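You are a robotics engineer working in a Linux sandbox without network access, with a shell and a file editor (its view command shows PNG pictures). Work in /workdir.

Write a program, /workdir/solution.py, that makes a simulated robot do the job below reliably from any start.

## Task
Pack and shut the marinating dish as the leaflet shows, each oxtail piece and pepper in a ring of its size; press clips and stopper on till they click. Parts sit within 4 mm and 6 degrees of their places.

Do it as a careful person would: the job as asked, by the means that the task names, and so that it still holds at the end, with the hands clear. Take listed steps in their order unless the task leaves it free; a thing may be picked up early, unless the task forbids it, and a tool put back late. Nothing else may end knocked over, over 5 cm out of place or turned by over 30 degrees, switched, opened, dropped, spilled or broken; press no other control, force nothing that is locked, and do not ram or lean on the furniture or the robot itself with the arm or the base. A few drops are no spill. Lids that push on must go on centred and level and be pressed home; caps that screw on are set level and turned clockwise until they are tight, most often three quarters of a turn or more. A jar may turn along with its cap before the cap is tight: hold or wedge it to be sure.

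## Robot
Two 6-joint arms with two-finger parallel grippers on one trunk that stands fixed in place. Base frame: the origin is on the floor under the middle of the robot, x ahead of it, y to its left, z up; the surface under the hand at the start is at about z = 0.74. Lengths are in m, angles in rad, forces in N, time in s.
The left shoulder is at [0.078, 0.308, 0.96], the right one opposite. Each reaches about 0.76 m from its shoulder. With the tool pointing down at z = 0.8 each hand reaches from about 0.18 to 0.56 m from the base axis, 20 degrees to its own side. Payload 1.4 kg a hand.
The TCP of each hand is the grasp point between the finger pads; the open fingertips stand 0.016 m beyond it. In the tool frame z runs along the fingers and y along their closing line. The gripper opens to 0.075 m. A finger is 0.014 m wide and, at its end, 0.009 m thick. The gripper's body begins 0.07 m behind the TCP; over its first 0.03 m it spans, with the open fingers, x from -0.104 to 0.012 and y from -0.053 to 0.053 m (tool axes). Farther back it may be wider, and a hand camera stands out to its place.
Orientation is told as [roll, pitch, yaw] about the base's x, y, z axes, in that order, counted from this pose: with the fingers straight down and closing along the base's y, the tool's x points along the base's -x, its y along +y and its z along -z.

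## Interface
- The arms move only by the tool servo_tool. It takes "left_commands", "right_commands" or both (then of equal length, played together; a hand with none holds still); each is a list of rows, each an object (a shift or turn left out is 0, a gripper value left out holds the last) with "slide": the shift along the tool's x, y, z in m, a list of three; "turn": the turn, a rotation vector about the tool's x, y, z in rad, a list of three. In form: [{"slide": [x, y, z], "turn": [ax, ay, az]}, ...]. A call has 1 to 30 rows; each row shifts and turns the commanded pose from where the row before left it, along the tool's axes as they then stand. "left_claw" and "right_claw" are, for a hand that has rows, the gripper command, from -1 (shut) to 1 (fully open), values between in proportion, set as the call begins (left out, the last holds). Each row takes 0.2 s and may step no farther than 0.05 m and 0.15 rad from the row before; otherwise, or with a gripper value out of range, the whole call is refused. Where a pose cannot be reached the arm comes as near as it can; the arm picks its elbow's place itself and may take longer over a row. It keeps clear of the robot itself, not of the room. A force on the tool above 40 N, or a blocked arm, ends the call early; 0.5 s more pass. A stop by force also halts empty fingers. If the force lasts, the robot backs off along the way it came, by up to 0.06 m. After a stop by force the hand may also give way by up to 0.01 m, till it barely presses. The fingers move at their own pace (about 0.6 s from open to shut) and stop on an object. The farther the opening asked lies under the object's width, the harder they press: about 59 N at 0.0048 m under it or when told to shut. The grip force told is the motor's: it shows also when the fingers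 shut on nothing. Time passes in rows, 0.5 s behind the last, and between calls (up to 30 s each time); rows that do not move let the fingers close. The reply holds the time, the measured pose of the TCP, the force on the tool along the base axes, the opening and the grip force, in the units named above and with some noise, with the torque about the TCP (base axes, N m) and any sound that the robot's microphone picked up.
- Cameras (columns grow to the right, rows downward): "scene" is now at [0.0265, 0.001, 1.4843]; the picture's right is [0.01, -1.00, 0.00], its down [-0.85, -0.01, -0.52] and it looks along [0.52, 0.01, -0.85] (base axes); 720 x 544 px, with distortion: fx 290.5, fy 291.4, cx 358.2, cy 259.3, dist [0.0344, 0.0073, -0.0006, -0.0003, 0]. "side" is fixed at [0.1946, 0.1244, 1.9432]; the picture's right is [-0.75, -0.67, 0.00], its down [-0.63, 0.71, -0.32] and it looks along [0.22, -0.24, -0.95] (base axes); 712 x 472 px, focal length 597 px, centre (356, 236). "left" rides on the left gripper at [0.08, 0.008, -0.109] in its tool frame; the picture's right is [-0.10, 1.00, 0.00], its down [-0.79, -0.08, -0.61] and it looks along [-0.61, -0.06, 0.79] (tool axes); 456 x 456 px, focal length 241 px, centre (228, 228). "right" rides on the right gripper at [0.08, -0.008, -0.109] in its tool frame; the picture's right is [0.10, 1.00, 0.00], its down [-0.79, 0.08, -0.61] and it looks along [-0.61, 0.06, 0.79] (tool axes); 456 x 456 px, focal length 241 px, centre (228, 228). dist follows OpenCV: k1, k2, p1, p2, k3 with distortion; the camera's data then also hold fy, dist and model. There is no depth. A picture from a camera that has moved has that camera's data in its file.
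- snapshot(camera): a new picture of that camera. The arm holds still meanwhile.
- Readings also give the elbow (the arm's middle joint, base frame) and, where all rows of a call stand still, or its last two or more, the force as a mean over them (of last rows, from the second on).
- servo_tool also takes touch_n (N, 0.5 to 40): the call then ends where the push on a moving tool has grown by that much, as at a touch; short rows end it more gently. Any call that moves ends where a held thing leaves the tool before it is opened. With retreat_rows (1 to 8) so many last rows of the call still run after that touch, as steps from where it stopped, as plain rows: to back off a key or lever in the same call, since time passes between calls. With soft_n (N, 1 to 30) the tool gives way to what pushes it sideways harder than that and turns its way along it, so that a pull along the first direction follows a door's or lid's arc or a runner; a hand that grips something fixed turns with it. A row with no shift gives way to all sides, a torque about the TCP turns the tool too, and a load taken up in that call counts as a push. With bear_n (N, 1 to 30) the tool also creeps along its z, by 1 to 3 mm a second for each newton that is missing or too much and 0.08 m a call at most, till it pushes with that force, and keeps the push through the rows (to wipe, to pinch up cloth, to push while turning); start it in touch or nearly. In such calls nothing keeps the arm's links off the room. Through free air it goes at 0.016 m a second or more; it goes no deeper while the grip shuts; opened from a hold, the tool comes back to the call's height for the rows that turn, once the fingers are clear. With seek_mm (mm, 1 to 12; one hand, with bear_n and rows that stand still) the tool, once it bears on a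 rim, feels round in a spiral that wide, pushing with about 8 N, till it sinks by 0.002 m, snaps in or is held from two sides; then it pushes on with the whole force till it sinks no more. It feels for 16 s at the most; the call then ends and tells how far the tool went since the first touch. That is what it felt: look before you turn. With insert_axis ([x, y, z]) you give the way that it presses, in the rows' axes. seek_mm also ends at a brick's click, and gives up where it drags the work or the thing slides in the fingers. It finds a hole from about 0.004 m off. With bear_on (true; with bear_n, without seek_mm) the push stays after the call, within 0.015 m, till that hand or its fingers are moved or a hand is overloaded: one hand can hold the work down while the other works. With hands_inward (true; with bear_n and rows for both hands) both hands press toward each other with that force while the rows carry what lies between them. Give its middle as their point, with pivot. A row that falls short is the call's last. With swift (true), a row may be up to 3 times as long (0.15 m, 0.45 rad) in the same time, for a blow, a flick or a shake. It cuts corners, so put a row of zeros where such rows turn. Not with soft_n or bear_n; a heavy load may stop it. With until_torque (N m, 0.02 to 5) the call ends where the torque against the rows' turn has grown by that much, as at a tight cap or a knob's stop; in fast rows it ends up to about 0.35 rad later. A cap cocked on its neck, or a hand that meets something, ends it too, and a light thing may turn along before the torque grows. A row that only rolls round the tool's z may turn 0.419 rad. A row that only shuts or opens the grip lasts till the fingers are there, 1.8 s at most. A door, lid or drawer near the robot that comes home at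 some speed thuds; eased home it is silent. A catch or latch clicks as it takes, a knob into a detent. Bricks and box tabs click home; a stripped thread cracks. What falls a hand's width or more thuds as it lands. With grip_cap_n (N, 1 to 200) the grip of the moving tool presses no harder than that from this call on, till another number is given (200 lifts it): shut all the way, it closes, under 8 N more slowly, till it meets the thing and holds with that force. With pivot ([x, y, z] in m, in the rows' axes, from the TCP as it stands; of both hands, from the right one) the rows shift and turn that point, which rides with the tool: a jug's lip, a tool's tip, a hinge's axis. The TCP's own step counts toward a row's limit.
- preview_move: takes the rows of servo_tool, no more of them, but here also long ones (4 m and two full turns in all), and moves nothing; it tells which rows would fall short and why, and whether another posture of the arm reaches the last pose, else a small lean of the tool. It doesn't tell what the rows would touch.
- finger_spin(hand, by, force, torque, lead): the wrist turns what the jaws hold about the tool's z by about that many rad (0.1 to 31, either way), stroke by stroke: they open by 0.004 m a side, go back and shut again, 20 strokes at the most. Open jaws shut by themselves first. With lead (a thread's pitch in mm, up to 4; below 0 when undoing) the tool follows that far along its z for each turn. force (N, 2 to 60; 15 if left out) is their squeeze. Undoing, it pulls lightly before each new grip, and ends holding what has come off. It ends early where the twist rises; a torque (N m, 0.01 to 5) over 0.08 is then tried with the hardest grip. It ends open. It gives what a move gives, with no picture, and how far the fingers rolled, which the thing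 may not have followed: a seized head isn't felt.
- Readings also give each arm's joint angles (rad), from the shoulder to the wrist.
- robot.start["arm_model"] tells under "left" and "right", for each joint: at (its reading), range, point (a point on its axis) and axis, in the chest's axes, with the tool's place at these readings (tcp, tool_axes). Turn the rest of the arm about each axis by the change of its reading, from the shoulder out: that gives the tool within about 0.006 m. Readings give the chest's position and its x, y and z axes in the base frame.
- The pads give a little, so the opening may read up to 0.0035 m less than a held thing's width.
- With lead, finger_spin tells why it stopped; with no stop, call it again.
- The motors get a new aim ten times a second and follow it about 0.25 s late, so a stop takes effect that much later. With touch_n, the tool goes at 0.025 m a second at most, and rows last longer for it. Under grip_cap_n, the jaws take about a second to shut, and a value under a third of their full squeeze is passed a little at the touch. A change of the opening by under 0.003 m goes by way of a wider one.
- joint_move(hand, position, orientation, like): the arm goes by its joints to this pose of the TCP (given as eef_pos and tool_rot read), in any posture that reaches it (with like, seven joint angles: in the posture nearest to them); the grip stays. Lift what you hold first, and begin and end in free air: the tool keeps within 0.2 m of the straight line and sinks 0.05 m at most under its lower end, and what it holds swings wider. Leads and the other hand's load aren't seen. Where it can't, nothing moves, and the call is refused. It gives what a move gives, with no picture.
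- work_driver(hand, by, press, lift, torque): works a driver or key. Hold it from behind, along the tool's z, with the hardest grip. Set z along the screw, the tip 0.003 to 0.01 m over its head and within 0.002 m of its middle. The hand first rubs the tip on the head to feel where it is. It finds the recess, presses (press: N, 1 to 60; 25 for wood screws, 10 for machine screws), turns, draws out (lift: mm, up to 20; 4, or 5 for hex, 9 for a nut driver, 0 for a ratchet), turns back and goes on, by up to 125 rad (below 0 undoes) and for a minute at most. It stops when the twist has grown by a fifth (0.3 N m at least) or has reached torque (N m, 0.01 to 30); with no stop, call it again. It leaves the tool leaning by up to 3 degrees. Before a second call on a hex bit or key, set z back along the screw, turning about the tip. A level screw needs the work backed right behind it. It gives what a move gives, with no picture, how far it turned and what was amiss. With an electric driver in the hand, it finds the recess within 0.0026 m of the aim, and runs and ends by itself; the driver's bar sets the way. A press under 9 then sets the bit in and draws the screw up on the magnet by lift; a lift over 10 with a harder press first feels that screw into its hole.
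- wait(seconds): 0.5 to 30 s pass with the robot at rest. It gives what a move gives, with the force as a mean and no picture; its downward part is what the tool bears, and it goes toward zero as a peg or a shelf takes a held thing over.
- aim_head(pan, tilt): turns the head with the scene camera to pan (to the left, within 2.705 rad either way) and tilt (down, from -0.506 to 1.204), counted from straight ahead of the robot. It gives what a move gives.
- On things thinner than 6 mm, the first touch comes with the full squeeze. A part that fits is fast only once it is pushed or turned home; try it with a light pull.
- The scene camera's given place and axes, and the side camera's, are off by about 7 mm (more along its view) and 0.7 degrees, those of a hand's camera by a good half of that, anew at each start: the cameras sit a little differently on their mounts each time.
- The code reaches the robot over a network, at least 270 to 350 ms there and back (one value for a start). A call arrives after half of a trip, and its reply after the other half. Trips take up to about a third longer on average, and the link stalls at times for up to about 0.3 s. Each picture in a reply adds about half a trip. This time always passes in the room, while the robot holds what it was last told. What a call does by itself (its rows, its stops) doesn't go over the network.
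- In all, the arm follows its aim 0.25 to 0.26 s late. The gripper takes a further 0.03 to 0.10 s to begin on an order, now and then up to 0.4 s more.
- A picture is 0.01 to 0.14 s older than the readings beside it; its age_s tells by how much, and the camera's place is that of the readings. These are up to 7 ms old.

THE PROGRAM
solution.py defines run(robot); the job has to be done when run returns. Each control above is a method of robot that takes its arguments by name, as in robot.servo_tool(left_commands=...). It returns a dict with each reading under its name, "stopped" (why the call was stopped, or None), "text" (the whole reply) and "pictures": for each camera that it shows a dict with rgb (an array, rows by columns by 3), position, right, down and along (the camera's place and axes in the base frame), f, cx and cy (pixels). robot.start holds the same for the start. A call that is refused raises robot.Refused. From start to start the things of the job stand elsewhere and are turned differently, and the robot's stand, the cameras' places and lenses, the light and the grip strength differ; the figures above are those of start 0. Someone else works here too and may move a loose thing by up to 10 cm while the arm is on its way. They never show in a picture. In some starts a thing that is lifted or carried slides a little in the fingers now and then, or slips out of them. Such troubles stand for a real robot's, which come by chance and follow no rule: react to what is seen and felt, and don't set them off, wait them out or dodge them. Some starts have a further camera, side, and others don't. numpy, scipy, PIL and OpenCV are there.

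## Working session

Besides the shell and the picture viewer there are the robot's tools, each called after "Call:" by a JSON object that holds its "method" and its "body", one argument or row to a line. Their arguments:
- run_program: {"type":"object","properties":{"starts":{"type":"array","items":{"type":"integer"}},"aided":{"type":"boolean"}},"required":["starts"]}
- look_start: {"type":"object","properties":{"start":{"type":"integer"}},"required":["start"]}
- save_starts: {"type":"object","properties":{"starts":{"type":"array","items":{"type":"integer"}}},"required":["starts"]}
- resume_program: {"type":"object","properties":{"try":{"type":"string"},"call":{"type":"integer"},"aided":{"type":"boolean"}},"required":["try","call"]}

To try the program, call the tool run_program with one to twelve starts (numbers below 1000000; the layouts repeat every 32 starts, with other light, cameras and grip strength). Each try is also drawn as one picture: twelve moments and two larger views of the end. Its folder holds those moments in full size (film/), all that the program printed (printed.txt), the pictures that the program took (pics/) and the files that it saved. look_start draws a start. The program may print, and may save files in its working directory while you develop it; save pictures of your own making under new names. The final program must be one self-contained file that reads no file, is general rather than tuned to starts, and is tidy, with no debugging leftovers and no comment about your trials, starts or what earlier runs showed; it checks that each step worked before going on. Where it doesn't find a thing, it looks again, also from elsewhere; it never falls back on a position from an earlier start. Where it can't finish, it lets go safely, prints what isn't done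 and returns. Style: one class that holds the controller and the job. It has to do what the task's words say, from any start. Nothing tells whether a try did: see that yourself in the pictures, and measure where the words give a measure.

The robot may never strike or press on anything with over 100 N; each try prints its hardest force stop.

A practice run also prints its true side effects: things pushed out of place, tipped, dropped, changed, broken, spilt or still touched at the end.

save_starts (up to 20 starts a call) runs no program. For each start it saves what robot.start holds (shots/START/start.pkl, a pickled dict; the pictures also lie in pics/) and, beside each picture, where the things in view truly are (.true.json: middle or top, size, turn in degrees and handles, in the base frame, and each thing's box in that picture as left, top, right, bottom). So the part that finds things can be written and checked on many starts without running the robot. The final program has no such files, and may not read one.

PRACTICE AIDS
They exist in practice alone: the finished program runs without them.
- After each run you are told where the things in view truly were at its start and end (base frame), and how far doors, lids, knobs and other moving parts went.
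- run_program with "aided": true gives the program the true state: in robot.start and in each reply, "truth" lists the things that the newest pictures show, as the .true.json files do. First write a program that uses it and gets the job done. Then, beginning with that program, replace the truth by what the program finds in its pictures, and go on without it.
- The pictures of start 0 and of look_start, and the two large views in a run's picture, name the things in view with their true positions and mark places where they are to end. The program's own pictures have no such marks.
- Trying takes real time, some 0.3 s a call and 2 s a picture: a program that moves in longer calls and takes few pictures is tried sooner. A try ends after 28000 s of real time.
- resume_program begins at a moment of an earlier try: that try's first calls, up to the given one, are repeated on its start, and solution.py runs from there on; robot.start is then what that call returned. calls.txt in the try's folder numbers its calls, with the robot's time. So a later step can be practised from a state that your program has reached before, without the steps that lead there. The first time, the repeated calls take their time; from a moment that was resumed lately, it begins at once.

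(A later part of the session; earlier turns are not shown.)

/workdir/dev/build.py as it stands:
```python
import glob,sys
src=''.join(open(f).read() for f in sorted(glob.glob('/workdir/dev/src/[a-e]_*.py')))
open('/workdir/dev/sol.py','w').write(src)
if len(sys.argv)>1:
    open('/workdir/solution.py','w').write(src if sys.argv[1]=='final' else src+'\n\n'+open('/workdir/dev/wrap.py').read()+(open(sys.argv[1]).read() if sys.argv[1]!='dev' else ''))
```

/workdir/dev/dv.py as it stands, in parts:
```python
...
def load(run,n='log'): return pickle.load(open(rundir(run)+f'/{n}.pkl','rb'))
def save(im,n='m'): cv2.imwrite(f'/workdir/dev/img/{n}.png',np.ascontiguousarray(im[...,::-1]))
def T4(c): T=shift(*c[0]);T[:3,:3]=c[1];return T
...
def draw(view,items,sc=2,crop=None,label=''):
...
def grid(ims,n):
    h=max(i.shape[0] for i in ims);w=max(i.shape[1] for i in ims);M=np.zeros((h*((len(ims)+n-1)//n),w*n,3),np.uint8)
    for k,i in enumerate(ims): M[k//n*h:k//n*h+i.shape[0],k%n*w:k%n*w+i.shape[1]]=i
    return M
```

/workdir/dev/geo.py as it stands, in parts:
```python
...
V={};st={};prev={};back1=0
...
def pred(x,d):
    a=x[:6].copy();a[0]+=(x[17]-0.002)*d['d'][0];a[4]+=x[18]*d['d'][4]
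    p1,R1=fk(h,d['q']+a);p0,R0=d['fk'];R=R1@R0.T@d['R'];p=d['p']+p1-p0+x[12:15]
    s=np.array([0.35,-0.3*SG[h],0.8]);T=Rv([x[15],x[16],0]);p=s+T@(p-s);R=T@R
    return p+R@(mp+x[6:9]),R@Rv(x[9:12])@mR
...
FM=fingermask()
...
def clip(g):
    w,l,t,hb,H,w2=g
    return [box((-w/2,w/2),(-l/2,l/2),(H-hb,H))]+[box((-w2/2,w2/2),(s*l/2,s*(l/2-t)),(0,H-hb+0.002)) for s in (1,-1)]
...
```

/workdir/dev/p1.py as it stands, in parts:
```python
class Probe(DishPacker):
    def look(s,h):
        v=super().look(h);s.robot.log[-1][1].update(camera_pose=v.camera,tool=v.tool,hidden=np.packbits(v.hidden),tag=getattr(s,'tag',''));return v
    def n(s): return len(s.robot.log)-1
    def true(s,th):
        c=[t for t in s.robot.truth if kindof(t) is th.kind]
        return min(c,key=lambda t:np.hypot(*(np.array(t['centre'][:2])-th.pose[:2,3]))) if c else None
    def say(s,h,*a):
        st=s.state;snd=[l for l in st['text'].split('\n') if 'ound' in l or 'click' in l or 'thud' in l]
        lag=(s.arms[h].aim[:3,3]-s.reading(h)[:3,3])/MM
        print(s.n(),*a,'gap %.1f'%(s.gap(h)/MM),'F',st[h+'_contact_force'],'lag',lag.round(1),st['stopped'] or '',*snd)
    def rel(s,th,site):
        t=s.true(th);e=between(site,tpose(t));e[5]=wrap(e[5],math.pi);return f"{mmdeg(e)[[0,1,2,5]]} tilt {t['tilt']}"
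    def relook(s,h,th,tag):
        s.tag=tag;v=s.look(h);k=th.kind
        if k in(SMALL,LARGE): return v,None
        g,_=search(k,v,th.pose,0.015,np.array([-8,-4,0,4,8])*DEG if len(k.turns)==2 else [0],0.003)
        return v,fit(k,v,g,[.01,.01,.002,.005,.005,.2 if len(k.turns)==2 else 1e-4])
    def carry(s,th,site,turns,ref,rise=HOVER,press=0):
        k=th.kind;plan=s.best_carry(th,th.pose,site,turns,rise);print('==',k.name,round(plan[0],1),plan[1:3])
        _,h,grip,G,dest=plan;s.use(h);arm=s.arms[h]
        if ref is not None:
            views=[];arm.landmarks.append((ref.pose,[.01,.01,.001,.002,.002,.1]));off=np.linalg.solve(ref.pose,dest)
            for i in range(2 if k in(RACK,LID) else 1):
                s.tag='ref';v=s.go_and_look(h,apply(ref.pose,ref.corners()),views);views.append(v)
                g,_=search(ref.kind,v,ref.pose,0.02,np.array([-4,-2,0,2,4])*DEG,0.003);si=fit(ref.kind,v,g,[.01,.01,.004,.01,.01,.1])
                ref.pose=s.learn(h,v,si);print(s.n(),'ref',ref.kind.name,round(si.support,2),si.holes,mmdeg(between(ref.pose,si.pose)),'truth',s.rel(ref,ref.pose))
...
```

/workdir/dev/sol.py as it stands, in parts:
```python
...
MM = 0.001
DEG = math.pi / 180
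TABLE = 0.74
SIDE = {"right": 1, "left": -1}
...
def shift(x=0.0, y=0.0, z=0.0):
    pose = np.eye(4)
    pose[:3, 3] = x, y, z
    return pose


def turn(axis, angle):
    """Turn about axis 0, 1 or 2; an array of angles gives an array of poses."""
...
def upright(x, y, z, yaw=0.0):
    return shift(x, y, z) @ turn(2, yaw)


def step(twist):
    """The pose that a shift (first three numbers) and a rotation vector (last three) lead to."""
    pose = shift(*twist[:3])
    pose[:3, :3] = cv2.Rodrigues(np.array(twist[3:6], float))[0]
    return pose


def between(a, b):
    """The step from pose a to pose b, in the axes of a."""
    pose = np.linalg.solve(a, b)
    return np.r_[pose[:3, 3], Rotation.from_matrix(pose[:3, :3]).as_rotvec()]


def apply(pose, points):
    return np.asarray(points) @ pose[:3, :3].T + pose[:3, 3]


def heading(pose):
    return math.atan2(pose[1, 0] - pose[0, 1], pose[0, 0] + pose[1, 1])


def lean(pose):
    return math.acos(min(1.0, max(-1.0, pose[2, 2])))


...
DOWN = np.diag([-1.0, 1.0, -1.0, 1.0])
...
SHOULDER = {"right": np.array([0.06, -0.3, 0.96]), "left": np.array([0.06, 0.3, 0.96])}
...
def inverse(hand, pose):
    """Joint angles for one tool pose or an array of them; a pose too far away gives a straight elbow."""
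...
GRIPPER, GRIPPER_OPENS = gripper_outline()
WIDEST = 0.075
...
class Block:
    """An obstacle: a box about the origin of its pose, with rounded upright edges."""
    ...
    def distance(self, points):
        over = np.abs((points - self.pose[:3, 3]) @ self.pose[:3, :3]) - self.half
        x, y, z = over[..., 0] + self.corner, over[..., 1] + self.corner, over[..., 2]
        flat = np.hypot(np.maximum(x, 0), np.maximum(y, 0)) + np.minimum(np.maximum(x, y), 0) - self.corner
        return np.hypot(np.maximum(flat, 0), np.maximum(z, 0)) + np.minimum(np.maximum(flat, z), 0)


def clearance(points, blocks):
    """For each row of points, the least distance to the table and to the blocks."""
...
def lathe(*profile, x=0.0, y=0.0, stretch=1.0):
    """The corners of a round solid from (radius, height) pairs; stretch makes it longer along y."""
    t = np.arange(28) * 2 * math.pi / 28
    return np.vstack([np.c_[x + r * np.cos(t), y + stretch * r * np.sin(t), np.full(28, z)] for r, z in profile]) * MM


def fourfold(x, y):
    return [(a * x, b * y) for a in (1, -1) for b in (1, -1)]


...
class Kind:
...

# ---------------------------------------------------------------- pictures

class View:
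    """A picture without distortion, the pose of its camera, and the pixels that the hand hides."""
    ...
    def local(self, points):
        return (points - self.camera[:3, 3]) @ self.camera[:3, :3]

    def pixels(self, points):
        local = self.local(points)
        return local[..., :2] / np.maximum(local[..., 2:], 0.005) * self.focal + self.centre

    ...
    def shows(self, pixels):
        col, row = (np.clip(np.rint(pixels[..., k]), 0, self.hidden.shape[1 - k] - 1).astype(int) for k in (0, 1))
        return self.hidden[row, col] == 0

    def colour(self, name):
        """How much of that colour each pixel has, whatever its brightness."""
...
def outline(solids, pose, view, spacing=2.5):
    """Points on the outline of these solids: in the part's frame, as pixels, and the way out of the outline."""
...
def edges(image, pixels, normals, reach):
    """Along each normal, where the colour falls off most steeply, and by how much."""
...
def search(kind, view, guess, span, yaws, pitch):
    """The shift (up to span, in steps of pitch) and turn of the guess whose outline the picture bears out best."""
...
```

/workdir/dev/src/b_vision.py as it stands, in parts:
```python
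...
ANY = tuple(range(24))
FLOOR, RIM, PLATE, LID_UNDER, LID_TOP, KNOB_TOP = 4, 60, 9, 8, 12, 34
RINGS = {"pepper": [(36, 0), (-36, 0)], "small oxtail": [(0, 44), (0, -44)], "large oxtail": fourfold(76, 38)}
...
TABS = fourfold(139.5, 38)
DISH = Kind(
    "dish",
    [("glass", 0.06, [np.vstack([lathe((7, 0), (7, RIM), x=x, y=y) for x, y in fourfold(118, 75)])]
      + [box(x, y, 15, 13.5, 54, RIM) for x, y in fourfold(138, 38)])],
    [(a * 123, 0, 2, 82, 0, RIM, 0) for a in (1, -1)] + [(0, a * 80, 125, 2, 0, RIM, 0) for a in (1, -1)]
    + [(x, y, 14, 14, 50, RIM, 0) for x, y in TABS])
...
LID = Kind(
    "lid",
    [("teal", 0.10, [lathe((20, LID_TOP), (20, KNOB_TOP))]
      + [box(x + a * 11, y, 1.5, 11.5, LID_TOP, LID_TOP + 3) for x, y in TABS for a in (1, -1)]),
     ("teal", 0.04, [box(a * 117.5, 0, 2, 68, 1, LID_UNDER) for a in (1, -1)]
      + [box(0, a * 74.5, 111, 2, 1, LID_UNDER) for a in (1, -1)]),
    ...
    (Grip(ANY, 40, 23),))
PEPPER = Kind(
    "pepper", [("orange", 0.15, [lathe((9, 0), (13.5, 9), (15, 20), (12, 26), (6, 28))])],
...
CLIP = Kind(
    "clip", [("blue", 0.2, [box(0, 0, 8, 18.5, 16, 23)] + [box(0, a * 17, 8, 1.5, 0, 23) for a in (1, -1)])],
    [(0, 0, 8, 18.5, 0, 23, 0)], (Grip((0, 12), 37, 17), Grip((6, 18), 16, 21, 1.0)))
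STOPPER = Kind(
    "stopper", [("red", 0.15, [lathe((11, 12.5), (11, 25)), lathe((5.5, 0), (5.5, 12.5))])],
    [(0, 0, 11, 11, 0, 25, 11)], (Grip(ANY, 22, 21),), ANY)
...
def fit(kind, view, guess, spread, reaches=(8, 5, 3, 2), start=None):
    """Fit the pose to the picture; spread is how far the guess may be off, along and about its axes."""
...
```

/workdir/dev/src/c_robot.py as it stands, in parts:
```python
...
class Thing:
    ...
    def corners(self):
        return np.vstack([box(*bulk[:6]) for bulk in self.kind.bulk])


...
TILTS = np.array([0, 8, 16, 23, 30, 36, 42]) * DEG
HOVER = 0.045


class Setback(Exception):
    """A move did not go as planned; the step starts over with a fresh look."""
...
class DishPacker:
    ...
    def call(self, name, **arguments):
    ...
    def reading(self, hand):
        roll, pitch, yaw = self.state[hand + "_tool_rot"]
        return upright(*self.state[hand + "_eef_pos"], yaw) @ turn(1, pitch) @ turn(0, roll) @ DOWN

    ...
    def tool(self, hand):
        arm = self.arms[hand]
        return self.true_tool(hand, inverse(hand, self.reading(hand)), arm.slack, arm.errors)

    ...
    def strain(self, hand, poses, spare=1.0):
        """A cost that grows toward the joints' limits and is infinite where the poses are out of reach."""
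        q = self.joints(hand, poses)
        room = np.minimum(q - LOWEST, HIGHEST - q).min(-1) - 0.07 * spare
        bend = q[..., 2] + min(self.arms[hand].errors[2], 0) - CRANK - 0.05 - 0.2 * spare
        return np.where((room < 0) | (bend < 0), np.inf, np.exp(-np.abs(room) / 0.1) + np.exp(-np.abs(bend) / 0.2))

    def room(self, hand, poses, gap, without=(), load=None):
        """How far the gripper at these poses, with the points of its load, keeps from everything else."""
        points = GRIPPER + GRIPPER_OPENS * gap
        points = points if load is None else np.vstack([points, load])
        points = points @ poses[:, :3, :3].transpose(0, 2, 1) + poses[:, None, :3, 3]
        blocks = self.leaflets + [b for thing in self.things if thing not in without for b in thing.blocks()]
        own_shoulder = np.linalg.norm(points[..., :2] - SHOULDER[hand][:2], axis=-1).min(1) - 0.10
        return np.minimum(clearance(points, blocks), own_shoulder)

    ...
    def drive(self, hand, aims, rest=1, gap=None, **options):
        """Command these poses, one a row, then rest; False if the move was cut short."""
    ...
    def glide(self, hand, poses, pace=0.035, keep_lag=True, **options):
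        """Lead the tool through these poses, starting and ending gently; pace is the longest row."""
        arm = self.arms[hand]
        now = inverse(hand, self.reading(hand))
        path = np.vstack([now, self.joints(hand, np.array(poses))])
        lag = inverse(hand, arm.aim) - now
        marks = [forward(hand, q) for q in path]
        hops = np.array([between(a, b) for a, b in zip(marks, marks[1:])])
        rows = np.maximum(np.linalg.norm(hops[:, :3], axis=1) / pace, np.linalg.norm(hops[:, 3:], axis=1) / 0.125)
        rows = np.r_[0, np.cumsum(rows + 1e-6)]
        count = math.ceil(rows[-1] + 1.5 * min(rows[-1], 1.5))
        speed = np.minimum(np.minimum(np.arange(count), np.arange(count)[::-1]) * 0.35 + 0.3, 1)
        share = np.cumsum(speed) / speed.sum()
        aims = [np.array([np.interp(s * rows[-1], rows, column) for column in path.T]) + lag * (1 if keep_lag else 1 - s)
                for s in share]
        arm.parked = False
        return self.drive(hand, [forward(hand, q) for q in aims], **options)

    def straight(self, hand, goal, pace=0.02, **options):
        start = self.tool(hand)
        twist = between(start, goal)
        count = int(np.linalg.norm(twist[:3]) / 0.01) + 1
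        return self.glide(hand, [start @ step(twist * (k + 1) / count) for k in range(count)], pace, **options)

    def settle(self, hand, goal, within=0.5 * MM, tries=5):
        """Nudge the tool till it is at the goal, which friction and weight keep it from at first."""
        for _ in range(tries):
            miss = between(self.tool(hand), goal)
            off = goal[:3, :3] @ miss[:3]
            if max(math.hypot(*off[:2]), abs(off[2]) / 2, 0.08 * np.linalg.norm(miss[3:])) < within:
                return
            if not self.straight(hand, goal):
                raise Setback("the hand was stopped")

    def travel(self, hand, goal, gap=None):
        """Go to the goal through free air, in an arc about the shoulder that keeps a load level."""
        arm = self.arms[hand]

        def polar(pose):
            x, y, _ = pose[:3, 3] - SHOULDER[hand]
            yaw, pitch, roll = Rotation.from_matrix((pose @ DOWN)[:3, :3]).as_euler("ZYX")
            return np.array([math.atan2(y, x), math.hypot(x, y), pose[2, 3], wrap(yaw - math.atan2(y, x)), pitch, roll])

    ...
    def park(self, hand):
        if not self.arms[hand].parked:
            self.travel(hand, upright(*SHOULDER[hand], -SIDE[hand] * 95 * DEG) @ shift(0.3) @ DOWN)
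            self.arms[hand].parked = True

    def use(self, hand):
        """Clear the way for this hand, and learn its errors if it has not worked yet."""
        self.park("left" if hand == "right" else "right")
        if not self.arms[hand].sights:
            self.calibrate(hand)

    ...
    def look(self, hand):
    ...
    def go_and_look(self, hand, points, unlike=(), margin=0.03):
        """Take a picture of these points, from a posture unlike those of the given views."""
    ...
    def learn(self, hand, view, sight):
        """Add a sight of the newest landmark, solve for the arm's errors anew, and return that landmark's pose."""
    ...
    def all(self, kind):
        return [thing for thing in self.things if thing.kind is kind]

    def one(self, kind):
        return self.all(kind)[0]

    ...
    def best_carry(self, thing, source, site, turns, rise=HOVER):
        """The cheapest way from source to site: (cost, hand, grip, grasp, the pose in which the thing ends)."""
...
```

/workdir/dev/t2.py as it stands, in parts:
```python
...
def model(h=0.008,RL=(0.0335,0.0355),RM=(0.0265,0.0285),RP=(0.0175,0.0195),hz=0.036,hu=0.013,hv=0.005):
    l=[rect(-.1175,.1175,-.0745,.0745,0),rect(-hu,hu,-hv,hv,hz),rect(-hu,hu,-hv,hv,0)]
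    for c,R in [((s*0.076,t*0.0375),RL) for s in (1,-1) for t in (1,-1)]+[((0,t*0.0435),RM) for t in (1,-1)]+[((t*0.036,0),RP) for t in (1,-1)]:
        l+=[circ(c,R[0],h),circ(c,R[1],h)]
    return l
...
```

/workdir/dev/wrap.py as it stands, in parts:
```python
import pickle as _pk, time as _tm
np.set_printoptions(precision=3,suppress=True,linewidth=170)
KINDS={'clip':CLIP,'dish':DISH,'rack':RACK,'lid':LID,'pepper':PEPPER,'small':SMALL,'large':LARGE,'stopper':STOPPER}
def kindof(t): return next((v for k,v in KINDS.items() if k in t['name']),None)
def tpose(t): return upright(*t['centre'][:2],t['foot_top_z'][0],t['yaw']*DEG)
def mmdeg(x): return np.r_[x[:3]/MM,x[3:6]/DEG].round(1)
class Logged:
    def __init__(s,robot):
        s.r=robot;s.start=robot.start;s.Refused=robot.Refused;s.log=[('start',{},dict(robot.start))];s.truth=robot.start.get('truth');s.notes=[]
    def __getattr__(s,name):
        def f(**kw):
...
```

View /workdir/dev/img/m.png

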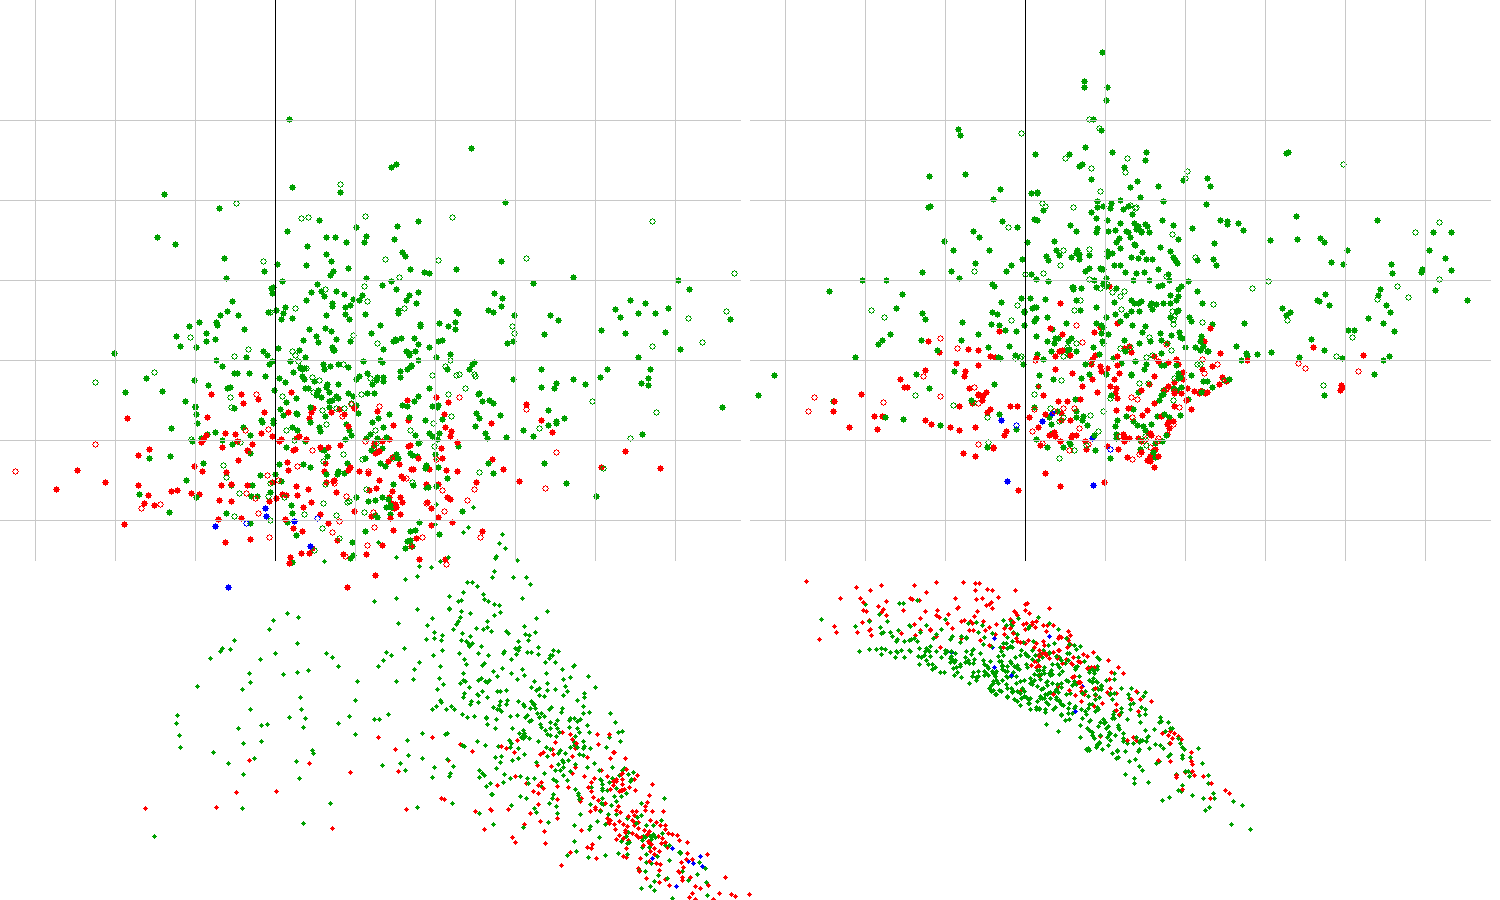

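```bash
cd /workdir/dev; cat > t10.py <<'E'
from dv import *
D=[d for d in load('012','prev') if 'joint' not in d[2]]
P=np.array([apply(G,GRIPPER+GRIPPER_OPENS*0.075)*(1,SIDE[h],1) for h,G,t in D]);bad=np.array(['body' in t for h,G,t in D])
res=[]
for x in np.arange(0.10,0.2,0.01):
  for z in np.arange(0.8,1.0,0.01):
    for rad in (0.06,0.08,0.1,0.12):
        b=Block(shift(x-0.3,0,z-0.5),np.array([0.3,0.6,0.5])).distance(P).min(1)<0
        c=np.hypot(P[...,0]-0.06,P[...,1]+0.3).min(1)<rad
        res.append((((b|c)&~bad).sum()+4*(~(b|c)&bad).sum(),x,z,rad,((b|c)&~bad).sum(),(~(b|c)&bad).sum()))
for r in sorted(res)[:4]: print(np.round(r,3))
_,x,z,rad,_,_=sorted(res)[0]
b=(Block(shift(x-0.3,0,z-0.5),np.array([0.3,0.6,0.5])).distance(P).min(1)<0)|(np.hypot(P[...,0]-0.06,P[...,1]+0.3).min(1)<rad)
for i in np.where(~b&bad)[0]: print(D[i][0],P[i][P[i,:,0].argmin()],inverse(D[i][0],D[i][1]),D[i][2][-130:-60])
E
python t10.py
```

```text
[72.    0.17  0.86  0.06 28.   11.  ]
[74.    0.17  0.86  0.08 50.    6.  ]
[82.    0.18  0.86  0.06 38.   11.  ]
[83.    0.18  0.86  0.08 59.    6.  ]
right [-0.043 -0.086  0.996] [ 1.875 -0.299  2.327  0.685  0.482  0.489] d; no clear posture reaches the last pose from here; it does with the 
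right [ 0.004 -0.12   0.976] [ 1.242 -0.4    2.497  1.027 -0.315 -0.957]  no clear posture reaches the last pose from here; it does with the to
right [ 0.077 -0.18   1.005] [ 0.334 -0.492  2.469  1.17   0.124  1.076] no clear posture reaches the last pose from here; it does with the too
right [-0.084 -0.091  1.042] [ 1.878  0.102  1.884  1.477  0.079 -0.926]  no clear posture reaches the last pose from here; it does with the to
right [-0.042 -0.033  0.989] [ 1.721  0.265  1.854  1.282  0.245 -0.976]  no clear posture reaches the last pose from here; it does with the to
right [ 0.12  -0.271  0.957] [-0.329 -0.429  2.559  1.163 -0.291  0.971] ; no clear posture reaches the last pose from here; it does with the t
right [-0.033 -0.171  0.95 ] [ 1.603 -0.349  2.496  1.021 -0.133 -1.227] ow 1 (row 1: the arm would meet the robot's body; short by 0.06 m and 
right [-0.055 -0.019  1.047] [1.568 0.503 1.434 1.457 0.048 0.798] ad; no clear posture reaches the last pose from here; it does with the
right [ 0.058 -0.117  0.991] [ 0.78  -0.422  2.447  1.299  0.196  1.707] no clear posture reaches the last pose from here; it does with the too
right [-0.05  -0.181  0.973] [ 1.693 -0.648  2.502  1.147  0.643  1.364] w 1 (row 1: the arm would meet the robot's body; short by 0.137 m and 
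left [-0.022 -0.184  0.978] [-1.54  -0.712  2.476  1.381 -0.717 -1.826] ; no clear posture reaches the last pose from here; it does with the t
```

```bash
cd /workdir/dev; cat >> dv.py <<'E'
def views(run,L=None):
    L=L or load(run);V={}
    for k,(n,kw,r) in enumerate(L):
        if 'camera_pose' in kw:
            v=View(r['pictures'][kw['camera']],kw['camera_pose']);v.hidden=np.unpackbits(kw['hidden']).reshape(456,456);v.tag=kw.get('tag');v.truth=r.get('truth');v.tool=kw['tool'];v.k=k;v.hand=kw['camera'];V[k]=v
    return V
def shape_fit(model,g,sig,obs,sched=(6,4,3,2,2),psig=(.01,.01,1e-4,1e-4,1e-4,.1)):
    # obs: list of [pose, views]; model(g)->layers
    g=np.array(g,float);g0=g.copy();n=len(g)
    for reach in sched:
        M=[]
        for oi,(pose,vs) in enumerate(obs):
            for v in vs:
                for li,(col,least,S) in enumerate(model(g)):
                    X,uv,nr=outline(S,pose,v,3)
                    if not len(X): continue
                    ok=v.shows(uv)&v.shows(uv+3*nr)&v.shows(uv-3*nr)
                    if ok.sum()<5: continue
                    X,uv,nr=X[ok],uv[ok],nr[ok];off,fall=edges(v.colour(col),uv,nr,reach);k=fall>least
                    W=np.vstack(S);D=[]
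                    # express each point by its two hull corners
                    A=np.vstack([(i+o,j+o) for s,o in zip(S,np.cumsum([0]+[len(s) for s in S])) if v.local(apply(pose,s))[:,2].min()>.01 for h in [cv2.convexHull(v.pixels(apply(pose,s)).astype(np.float32),returnPoints=False)[:,0]] for i,j in zip(h,np.roll(h,-1))])
                    d=W[A[:,1]]-W[A[:,0]];t=np.clip(((X[:,None]-W[A[:,0]])*d).sum(-1)/((d*d).sum(-1)+1e-12),0,1);e=np.linalg.norm(W[A[:,0]]+d*t[...,None]-X[:,None],axis=-1).argmin(1)
                    M.append((oi,li,v,A[e][k],t[np.arange(len(X)),e][k,None],(uv+nr*off[:,None])[k],nr[k]))
        def res(z):
            W=[np.vstack(S) for _,_,S in model(z[:n])];P=[o[0]@step(z[n+6*i:n+6*i+6]*MM) for i,o in enumerate(obs)]
            return np.concatenate([(z[:n]-g0)/sig,z[n:]*MM/np.tile(psig,len(obs))]+[((v.pixels(apply(P[oi],W[li][A[:,0]]*(1-t)+W[li][A[:,1]]*t))-uv)*nr).sum(1) for oi,li,v,A,t,uv,nr in M])
        r=least_squares(res,np.r_[g,np.zeros(6*len(obs))],loss='cauchy',f_scale=max(reach/4,.6),max_nfev=10);g=r.x[:n]
        for i,o in enumerate(obs): o[0]=o[0]@step(r.x[n+6*i:n+6*i+6]*MM)
    print('g',g.round(1),'med',np.median(abs(r.fun)).round(2),len(r.fun));return g
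E
cat > t11.py <<'E'
from dv import *
from geo import V,pred,FM,L
x,A=pickle.load(open('geo2.pkl','rb'));vs=[]
for k,d in V.items():
    if 'oxtail' in d['what'] or d['what']=='rack':
        v=View(L[k][2]['pictures']['right'],shift(z=-0.002)@T4(pred(x,d)));v.hidden[FM]=1;v.k=k;vs.append(v)
def tray(g):
    a,b,z,r,a2,b2=g
    return [('glass',0.08,[np.vstack([lathe((r,z-2),(r,z),x=x,y=y) for x,y in fourfold(a-r,b-r)]+[lathe((r,0),x=x,y=y) for x,y in fourfold(a2-r,b2-r)])])]
K=Kind('t',tray([118,78,22,12,108,68]),[])
v=[v for v in vs if v.k==205][0];P,sc=search(K,v,upright(0.32,0.055,TABLE,90*DEG),0.04,np.arange(-6,7,2)*DEG,0.003);print(P[:2,3],heading(P)/DEG,sc)
obs=[[P,vs]];g=shape_fit(tray,[118,78,22,12,108,68],10,obs,(10,8,6,4,3,2));K.layers=tray(g)
save(grid([draw(v,[(K,obs[0][0])],1)[:300] for v in vs[12::4]][:6],3))
E
python t11.py
```

```text
[0.32  0.052] 90.0 0.3868267349168366
g [118.9  75.8  14.   15.2 108.   68. ] med 0.41 4448
```

View /workdir/dev/img/m.png

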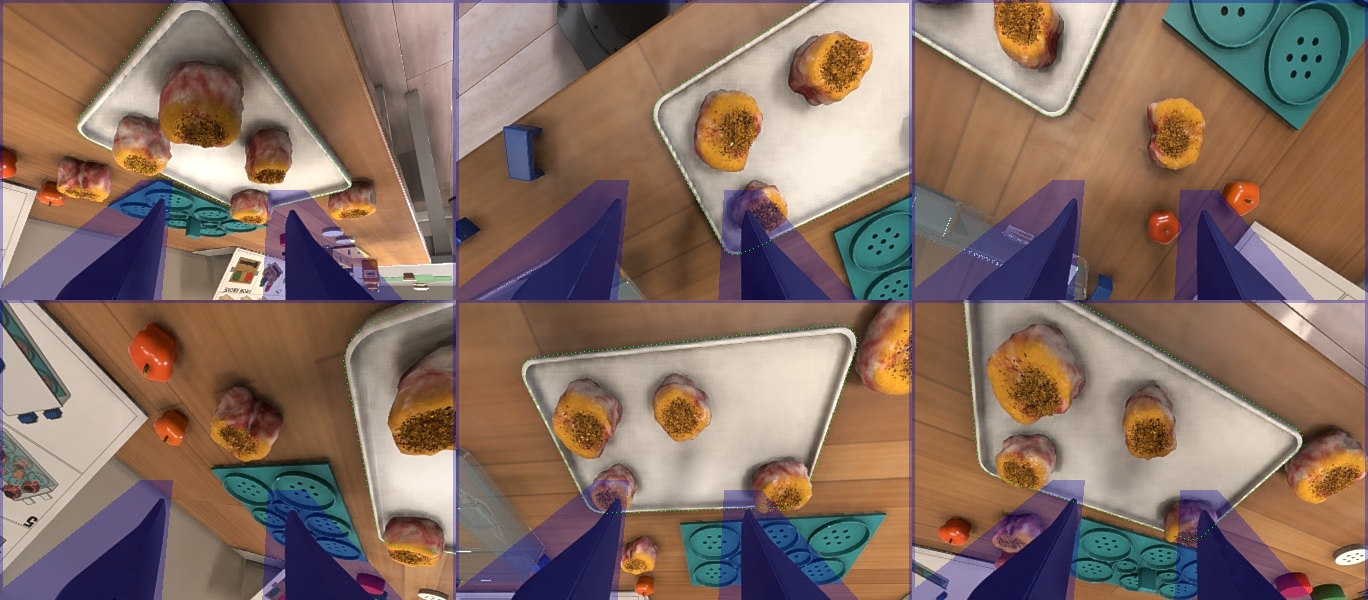

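```bash
cd /workdir/dev; python - <<'E'
import re
p='src/b_vision.py';s=open(p).read()
s=s.replace("FLOOR, RIM, PLATE, LID_UNDER, LID_TOP, KNOB_TOP = 4, 60, 9, 8, 12, 34","FLOOR, RIM, PLATE, LID_UNDER, LID_TOP, KNOB_TOP = 6, 60, 7, 8, 12, 34")
s=s.replace('''PEPPER = Kind(''','''TRAY = Kind(
    "tray", [("glass", 0.08, [np.vstack([lathe((4, 0), (15, 12), (15, 14), x=x, y=y) for x, y in fourfold(104, 61)])])],
    [(a * 115, 0, 4, 76, 0, 17, 0) for a in (1, -1)] + [(0, a * 72, 119, 4, 0, 17, 0) for a in (1, -1)])
PEPPER = Kind(''')
open(p,'w').write(s)
p='src/c_robot.py';s=open(p).read()
s=s.replace('''        lag = inverse(hand, arm.aim) - now
''','''        lag = inverse(hand, arm.aim) - now
        swing = path[-1, 0] - now[0]
        if abs(swing) > 0.0008:
            lag[0] = math.copysign(max(STICTION, lag[0] * np.sign(swing)), swing)
''')
s=s.replace("HOVER = 0.045\n","HOVER = 0.045\nSTICTION = 0.0015   # by how much the first joint trails its command\nTRUNK = Block(shift(-0.13, 0, 0.365), np.array([0.3, 0.6, 0.5]))\n")
s=s.replace('''own_shoulder = np.linalg.norm(points[..., :2] - SHOULDER[hand][:2], axis=-1).min(1) - 0.10
        return np.minimum(clearance(points, blocks), own_shoulder)''','''own = points[:, :len(GRIPPER)]
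        own = np.minimum(np.linalg.norm(own[..., :2] - SHOULDER[hand][:2], axis=-1) - 0.09, TRUNK.distance(own)).min(1)
        return np.minimum(clearance(points, blocks), np.where(own > 0, np.inf, own - 0.01))''')
a=s.index("    def settle(");b=s.index("    def travel(")
s=s[:a]+'''    def lower(self, hand, goal, heights):
        """Sink slowly to these heights over the goal; each stage takes out the miss of the one before."""
        for height in heights:
            if not self.straight(hand, shift(z=height) @ goal, 0.007):
                raise Setback("the " + hand + " hand met something on its way down")
        return (shift(z=-heights[-1]) @ self.tool(hand) - goal)[:3, 3]

'''+s[b:]
open(p,'w').write(s)
s=open('p1.py').read()
open('pbase.py','w').write(s[:s.index('    def carry(')])
E
cat pbase.py > p4.py; cat >> p4.py <<'E'
    def survey_ref(s,h,ref,n=2):
        arm=s.arms[h];views=[];arm.landmarks.append((ref.pose,[.01,.01,.001,.002,.002,.1]))
        for i in range(n):
            s.tag='ref';v=s.go_and_look(h,apply(ref.pose,ref.corners()),views);views.append(v)
            g,_=search(ref.kind,v,ref.pose,0.02,np.array([-4,-2,0,2,4])*DEG,0.003);si=fit(ref.kind,v,g,[.01,.01,.004,.01,.01,.1])
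            ref.pose=s.learn(h,v,si);print(s.n(),'ref',ref.kind.name,round(si.support,2),si.holes,mmdeg(between(ref.pose,si.pose)),'truth',s.rel(ref,ref.pose))
    def take(s,th,site,turns,force=None):
        k=th.kind;plan=s.best_carry(th,th.pose,site,turns);print('==',k.name,round(plan[0],1),plan[1],plan[2].width,round(lean(plan[3]@DOWN)/DEG))
        _,h,grip,G,dest=plan;s.use(h);arm=s.arms[h]
        s.travel(h,shift(z=HOVER)@th.pose@G,min((grip.width+16)*MM,WIDEST));v,si=s.relook(h,th,'hover')
        th.pose=si.pose;print(s.n(),'seen',round(si.support,2),s.rel(th,th.pose))
        e=s.lower(h,th.pose@G,(.015,0));s.say(h,'down',(e/MM).round(1))
        s.drive(h,[],3,gap=0,grip_cap_n=k.force);s.say(h,'shut',s.state[h+'_finger_force'])
        arm.holds,arm.in_hand=th,np.linalg.solve(s.tool(h),th.pose)
        s.straight(h,shift(z=HOVER+.005)@s.tool(h));s.say(h,'lift')
        s.travel(h,shift(z=HOVER)@dest@np.linalg.inv(arm.in_hand));s.tag='held';v=s.look(h);th.pose=v.tool@arm.in_hand
        si=fit(k,v,th.pose,[.003,.003,.002,.04,.04,.04]);print(s.n(),'held',round(si.support,2),mmdeg(between(th.pose,si.pose)),'truth',s.rel(th,th.pose))
        if k is STOPPER: si.pose[:3,:3]=th.pose[:3,:3]
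        arm.in_hand=np.linalg.solve(v.tool,si.pose);return h,grip,dest
    def status(s,h,th,dest,tag,pic=True):
        if pic: s.tag=tag;s.look(h)
        th.pose=s.tool(h)@s.arms[h].in_hand;s.say(h,tag,mmdeg(between(dest,th.pose)),*(['truth',s.rel(th,dest)] if pic else []))
    def drop(s,h,th,grip,dest):
        s.drive(h,[],3,gap=(grip.width+7)*MM);s.arms[h].holds=None;th.pose=dest;s.say(h,'open');s.arms[h].aim=s.reading(h)*0+s.arms[h].aim
        s.straight(h,shift(z=HOVER)@s.tool(h),keep_lag=False);s.tag='after';s.look(h);print(s.n(),'END',s.rel(th,dest), s.true(th)['foot_top_z'])
    def touch(s,h,tag,G,gap,top,bottom):
        G=G.copy();G[2,3]=top
        if not np.isfinite(s.strain(h,G)): print(tag,'unreachable');return
        s.straight(h,G,0.03,keep_lag=False,gap=gap);s.straight(h,shift(z=-.008)@G);G[2,3]=bottom
        ok=s.straight(h,G,0.004,touch_n=3);T=s.tool(h);print(tag,'z-rim %.1f'%((T[2,3]-0.8)/MM),'off',((T-G)[:2,3]/MM).round(1),ok,s.state[h+'_contact_force'])
        T[2,3]=top;s.straight(h,T,0.03,keep_lag=False)
def run(robot):
    r=Logged(robot);s=Probe(r);t0=_tm.time()
    try:
        s.park('left');s.park('right');s.call('aim_head',pan=-0.12,tilt=1.0);r.snapshot(camera='scene')
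        s.things=[Thing(kindof(t),tpose(t)) for t in r.truth if kindof(t)]
        D=s.one(DISH);x0=D.pose[0,3]+0.25;h='right'
        s.leaflets=[Block(shift(x0,D.pose[1,3],TABLE)@turn(1,31*DEG)@shift(0.05,0,0.15),np.array([0.05,0.21,0.15]))]
        of=lambda k:sorted(s.all(k),key=lambda t:t.pose[1,3])
        s.arms['left'].errors[2]=-2
        s.use(h);s.survey_ref(h,D)
        if abs(D.pose[1,3]+0.1)<0.01 and D.pose[0,3]<0.31:
            P=D.pose@turn(2,math.pi/2)@shift(0,-.03)
            s.travel(h,P@shift(.08,0,.13)@DOWN,0)
            s.touch(h,'tip',P@shift(.08)@DOWN,0,.84,.80)
            for d in (15,25,35,45,55): s.touch(h,f'fin {d}',P@shift(.078-d*MM)@DOWN,.03,.84,.76)
            for d in (8,11,14,17): s.touch(h,f'side {d}',P@shift(.078-.025-d*MM)@turn(2,math.pi/2)@DOWN,.05,.84,.76)
            for d in (9,12): s.touch(h,f'back {d}',P@shift(-.078+d*MM+.0)@turn(2,0)@DOWN,.03,.86,.76)
            for d in (85,105,125,145): s.touch(h,f'cam {d}',P@shift(.08+d*MM,-.05)@turn(1,-42*DEG)@DOWN,0,.85,.75)
            return
        Ld=s.one(LID);h,grip,dest=s.take(Ld,D.pose@shift(z=(RIM-LID_UNDER)*MM),(0,12));arm=s.arms[h];inv=np.linalg.inv
        for off in ((0,3),(3,0),(0,-2),(0,0)):
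            goal=dest@shift(off[0]*MM,off[1]*MM)@inv(arm.in_hand);s.lower(h,goal,(.024,.012));s.status(h,Ld,dest,f'low{off}',off==(0,3))
            s.lower(h,goal,(-.004,));s.status(h,Ld,dest,'down')
            if off!=(0,0): s.straight(h,shift(z=.04)@goal)
        s.drop(h,Ld,grip,dest);s.survey_ref(h,Ld,1)
        def press(th,dest,forces):
            for f in forces:
                s.drive(h,[],5,bear_n=f);s.status(h,th,dest,f'bear {f}',False);print('   ',[l for l in s.state['text'].split('\n') if not l.startswith(('left','right_','right j','chest','time','head'))])
                if 'click' in s.state['text']: break
            s.status(h,th,dest,'pressed');s.arms[h].aim=s.reading(h)
        th=s.one(STOPPER);h,grip,dest=s.take(th,Ld.pose@shift(z=.0215),ANY);goal=dest@inv(arm.in_hand)
        s.lower(h,goal,(.027,.016));s.status(h,th,dest,'low');s.lower(h,goal,(-.002,));s.status(h,th,dest,'down');press(th,dest,(5,10,15,20,28));s.drop(h,th,grip,dest)
        for th,(x,y),off in zip(of(CLIP),sorted(TABS,key=lambda p:apply(Ld.pose,(p[0]*MM,p[1]*MM,0))[1]),((0,0),(0,2),(2.5,0))):
            h,grip,dest=s.take(th,Ld.pose@shift(x*MM,y*MM,-.004),(0,12));goal=dest@shift(off[0]*MM,off[1]*MM)@inv(arm.in_hand)
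            s.lower(h,goal,(.031,.020));s.status(h,th,dest,f'low{off}');s.lower(h,goal,(0,));s.status(h,th,dest,'down');press(th,dest,(5,10,15,20,28));s.drop(h,th,grip,dest)
    finally:
        for h in SIDE: print(h,np.degrees(s.arms[h].errors[:6]).round(1),mmdeg(s.arms[h].errors[6:]),mmdeg(s.arms[h].errors[12:]),s.arms[h].errors[18])
        print('time',_tm.time()-t0,_tm.process_time());r.save();print('.\n'*1500)
E
python build.py p4.py
```

```text
(no output)
```

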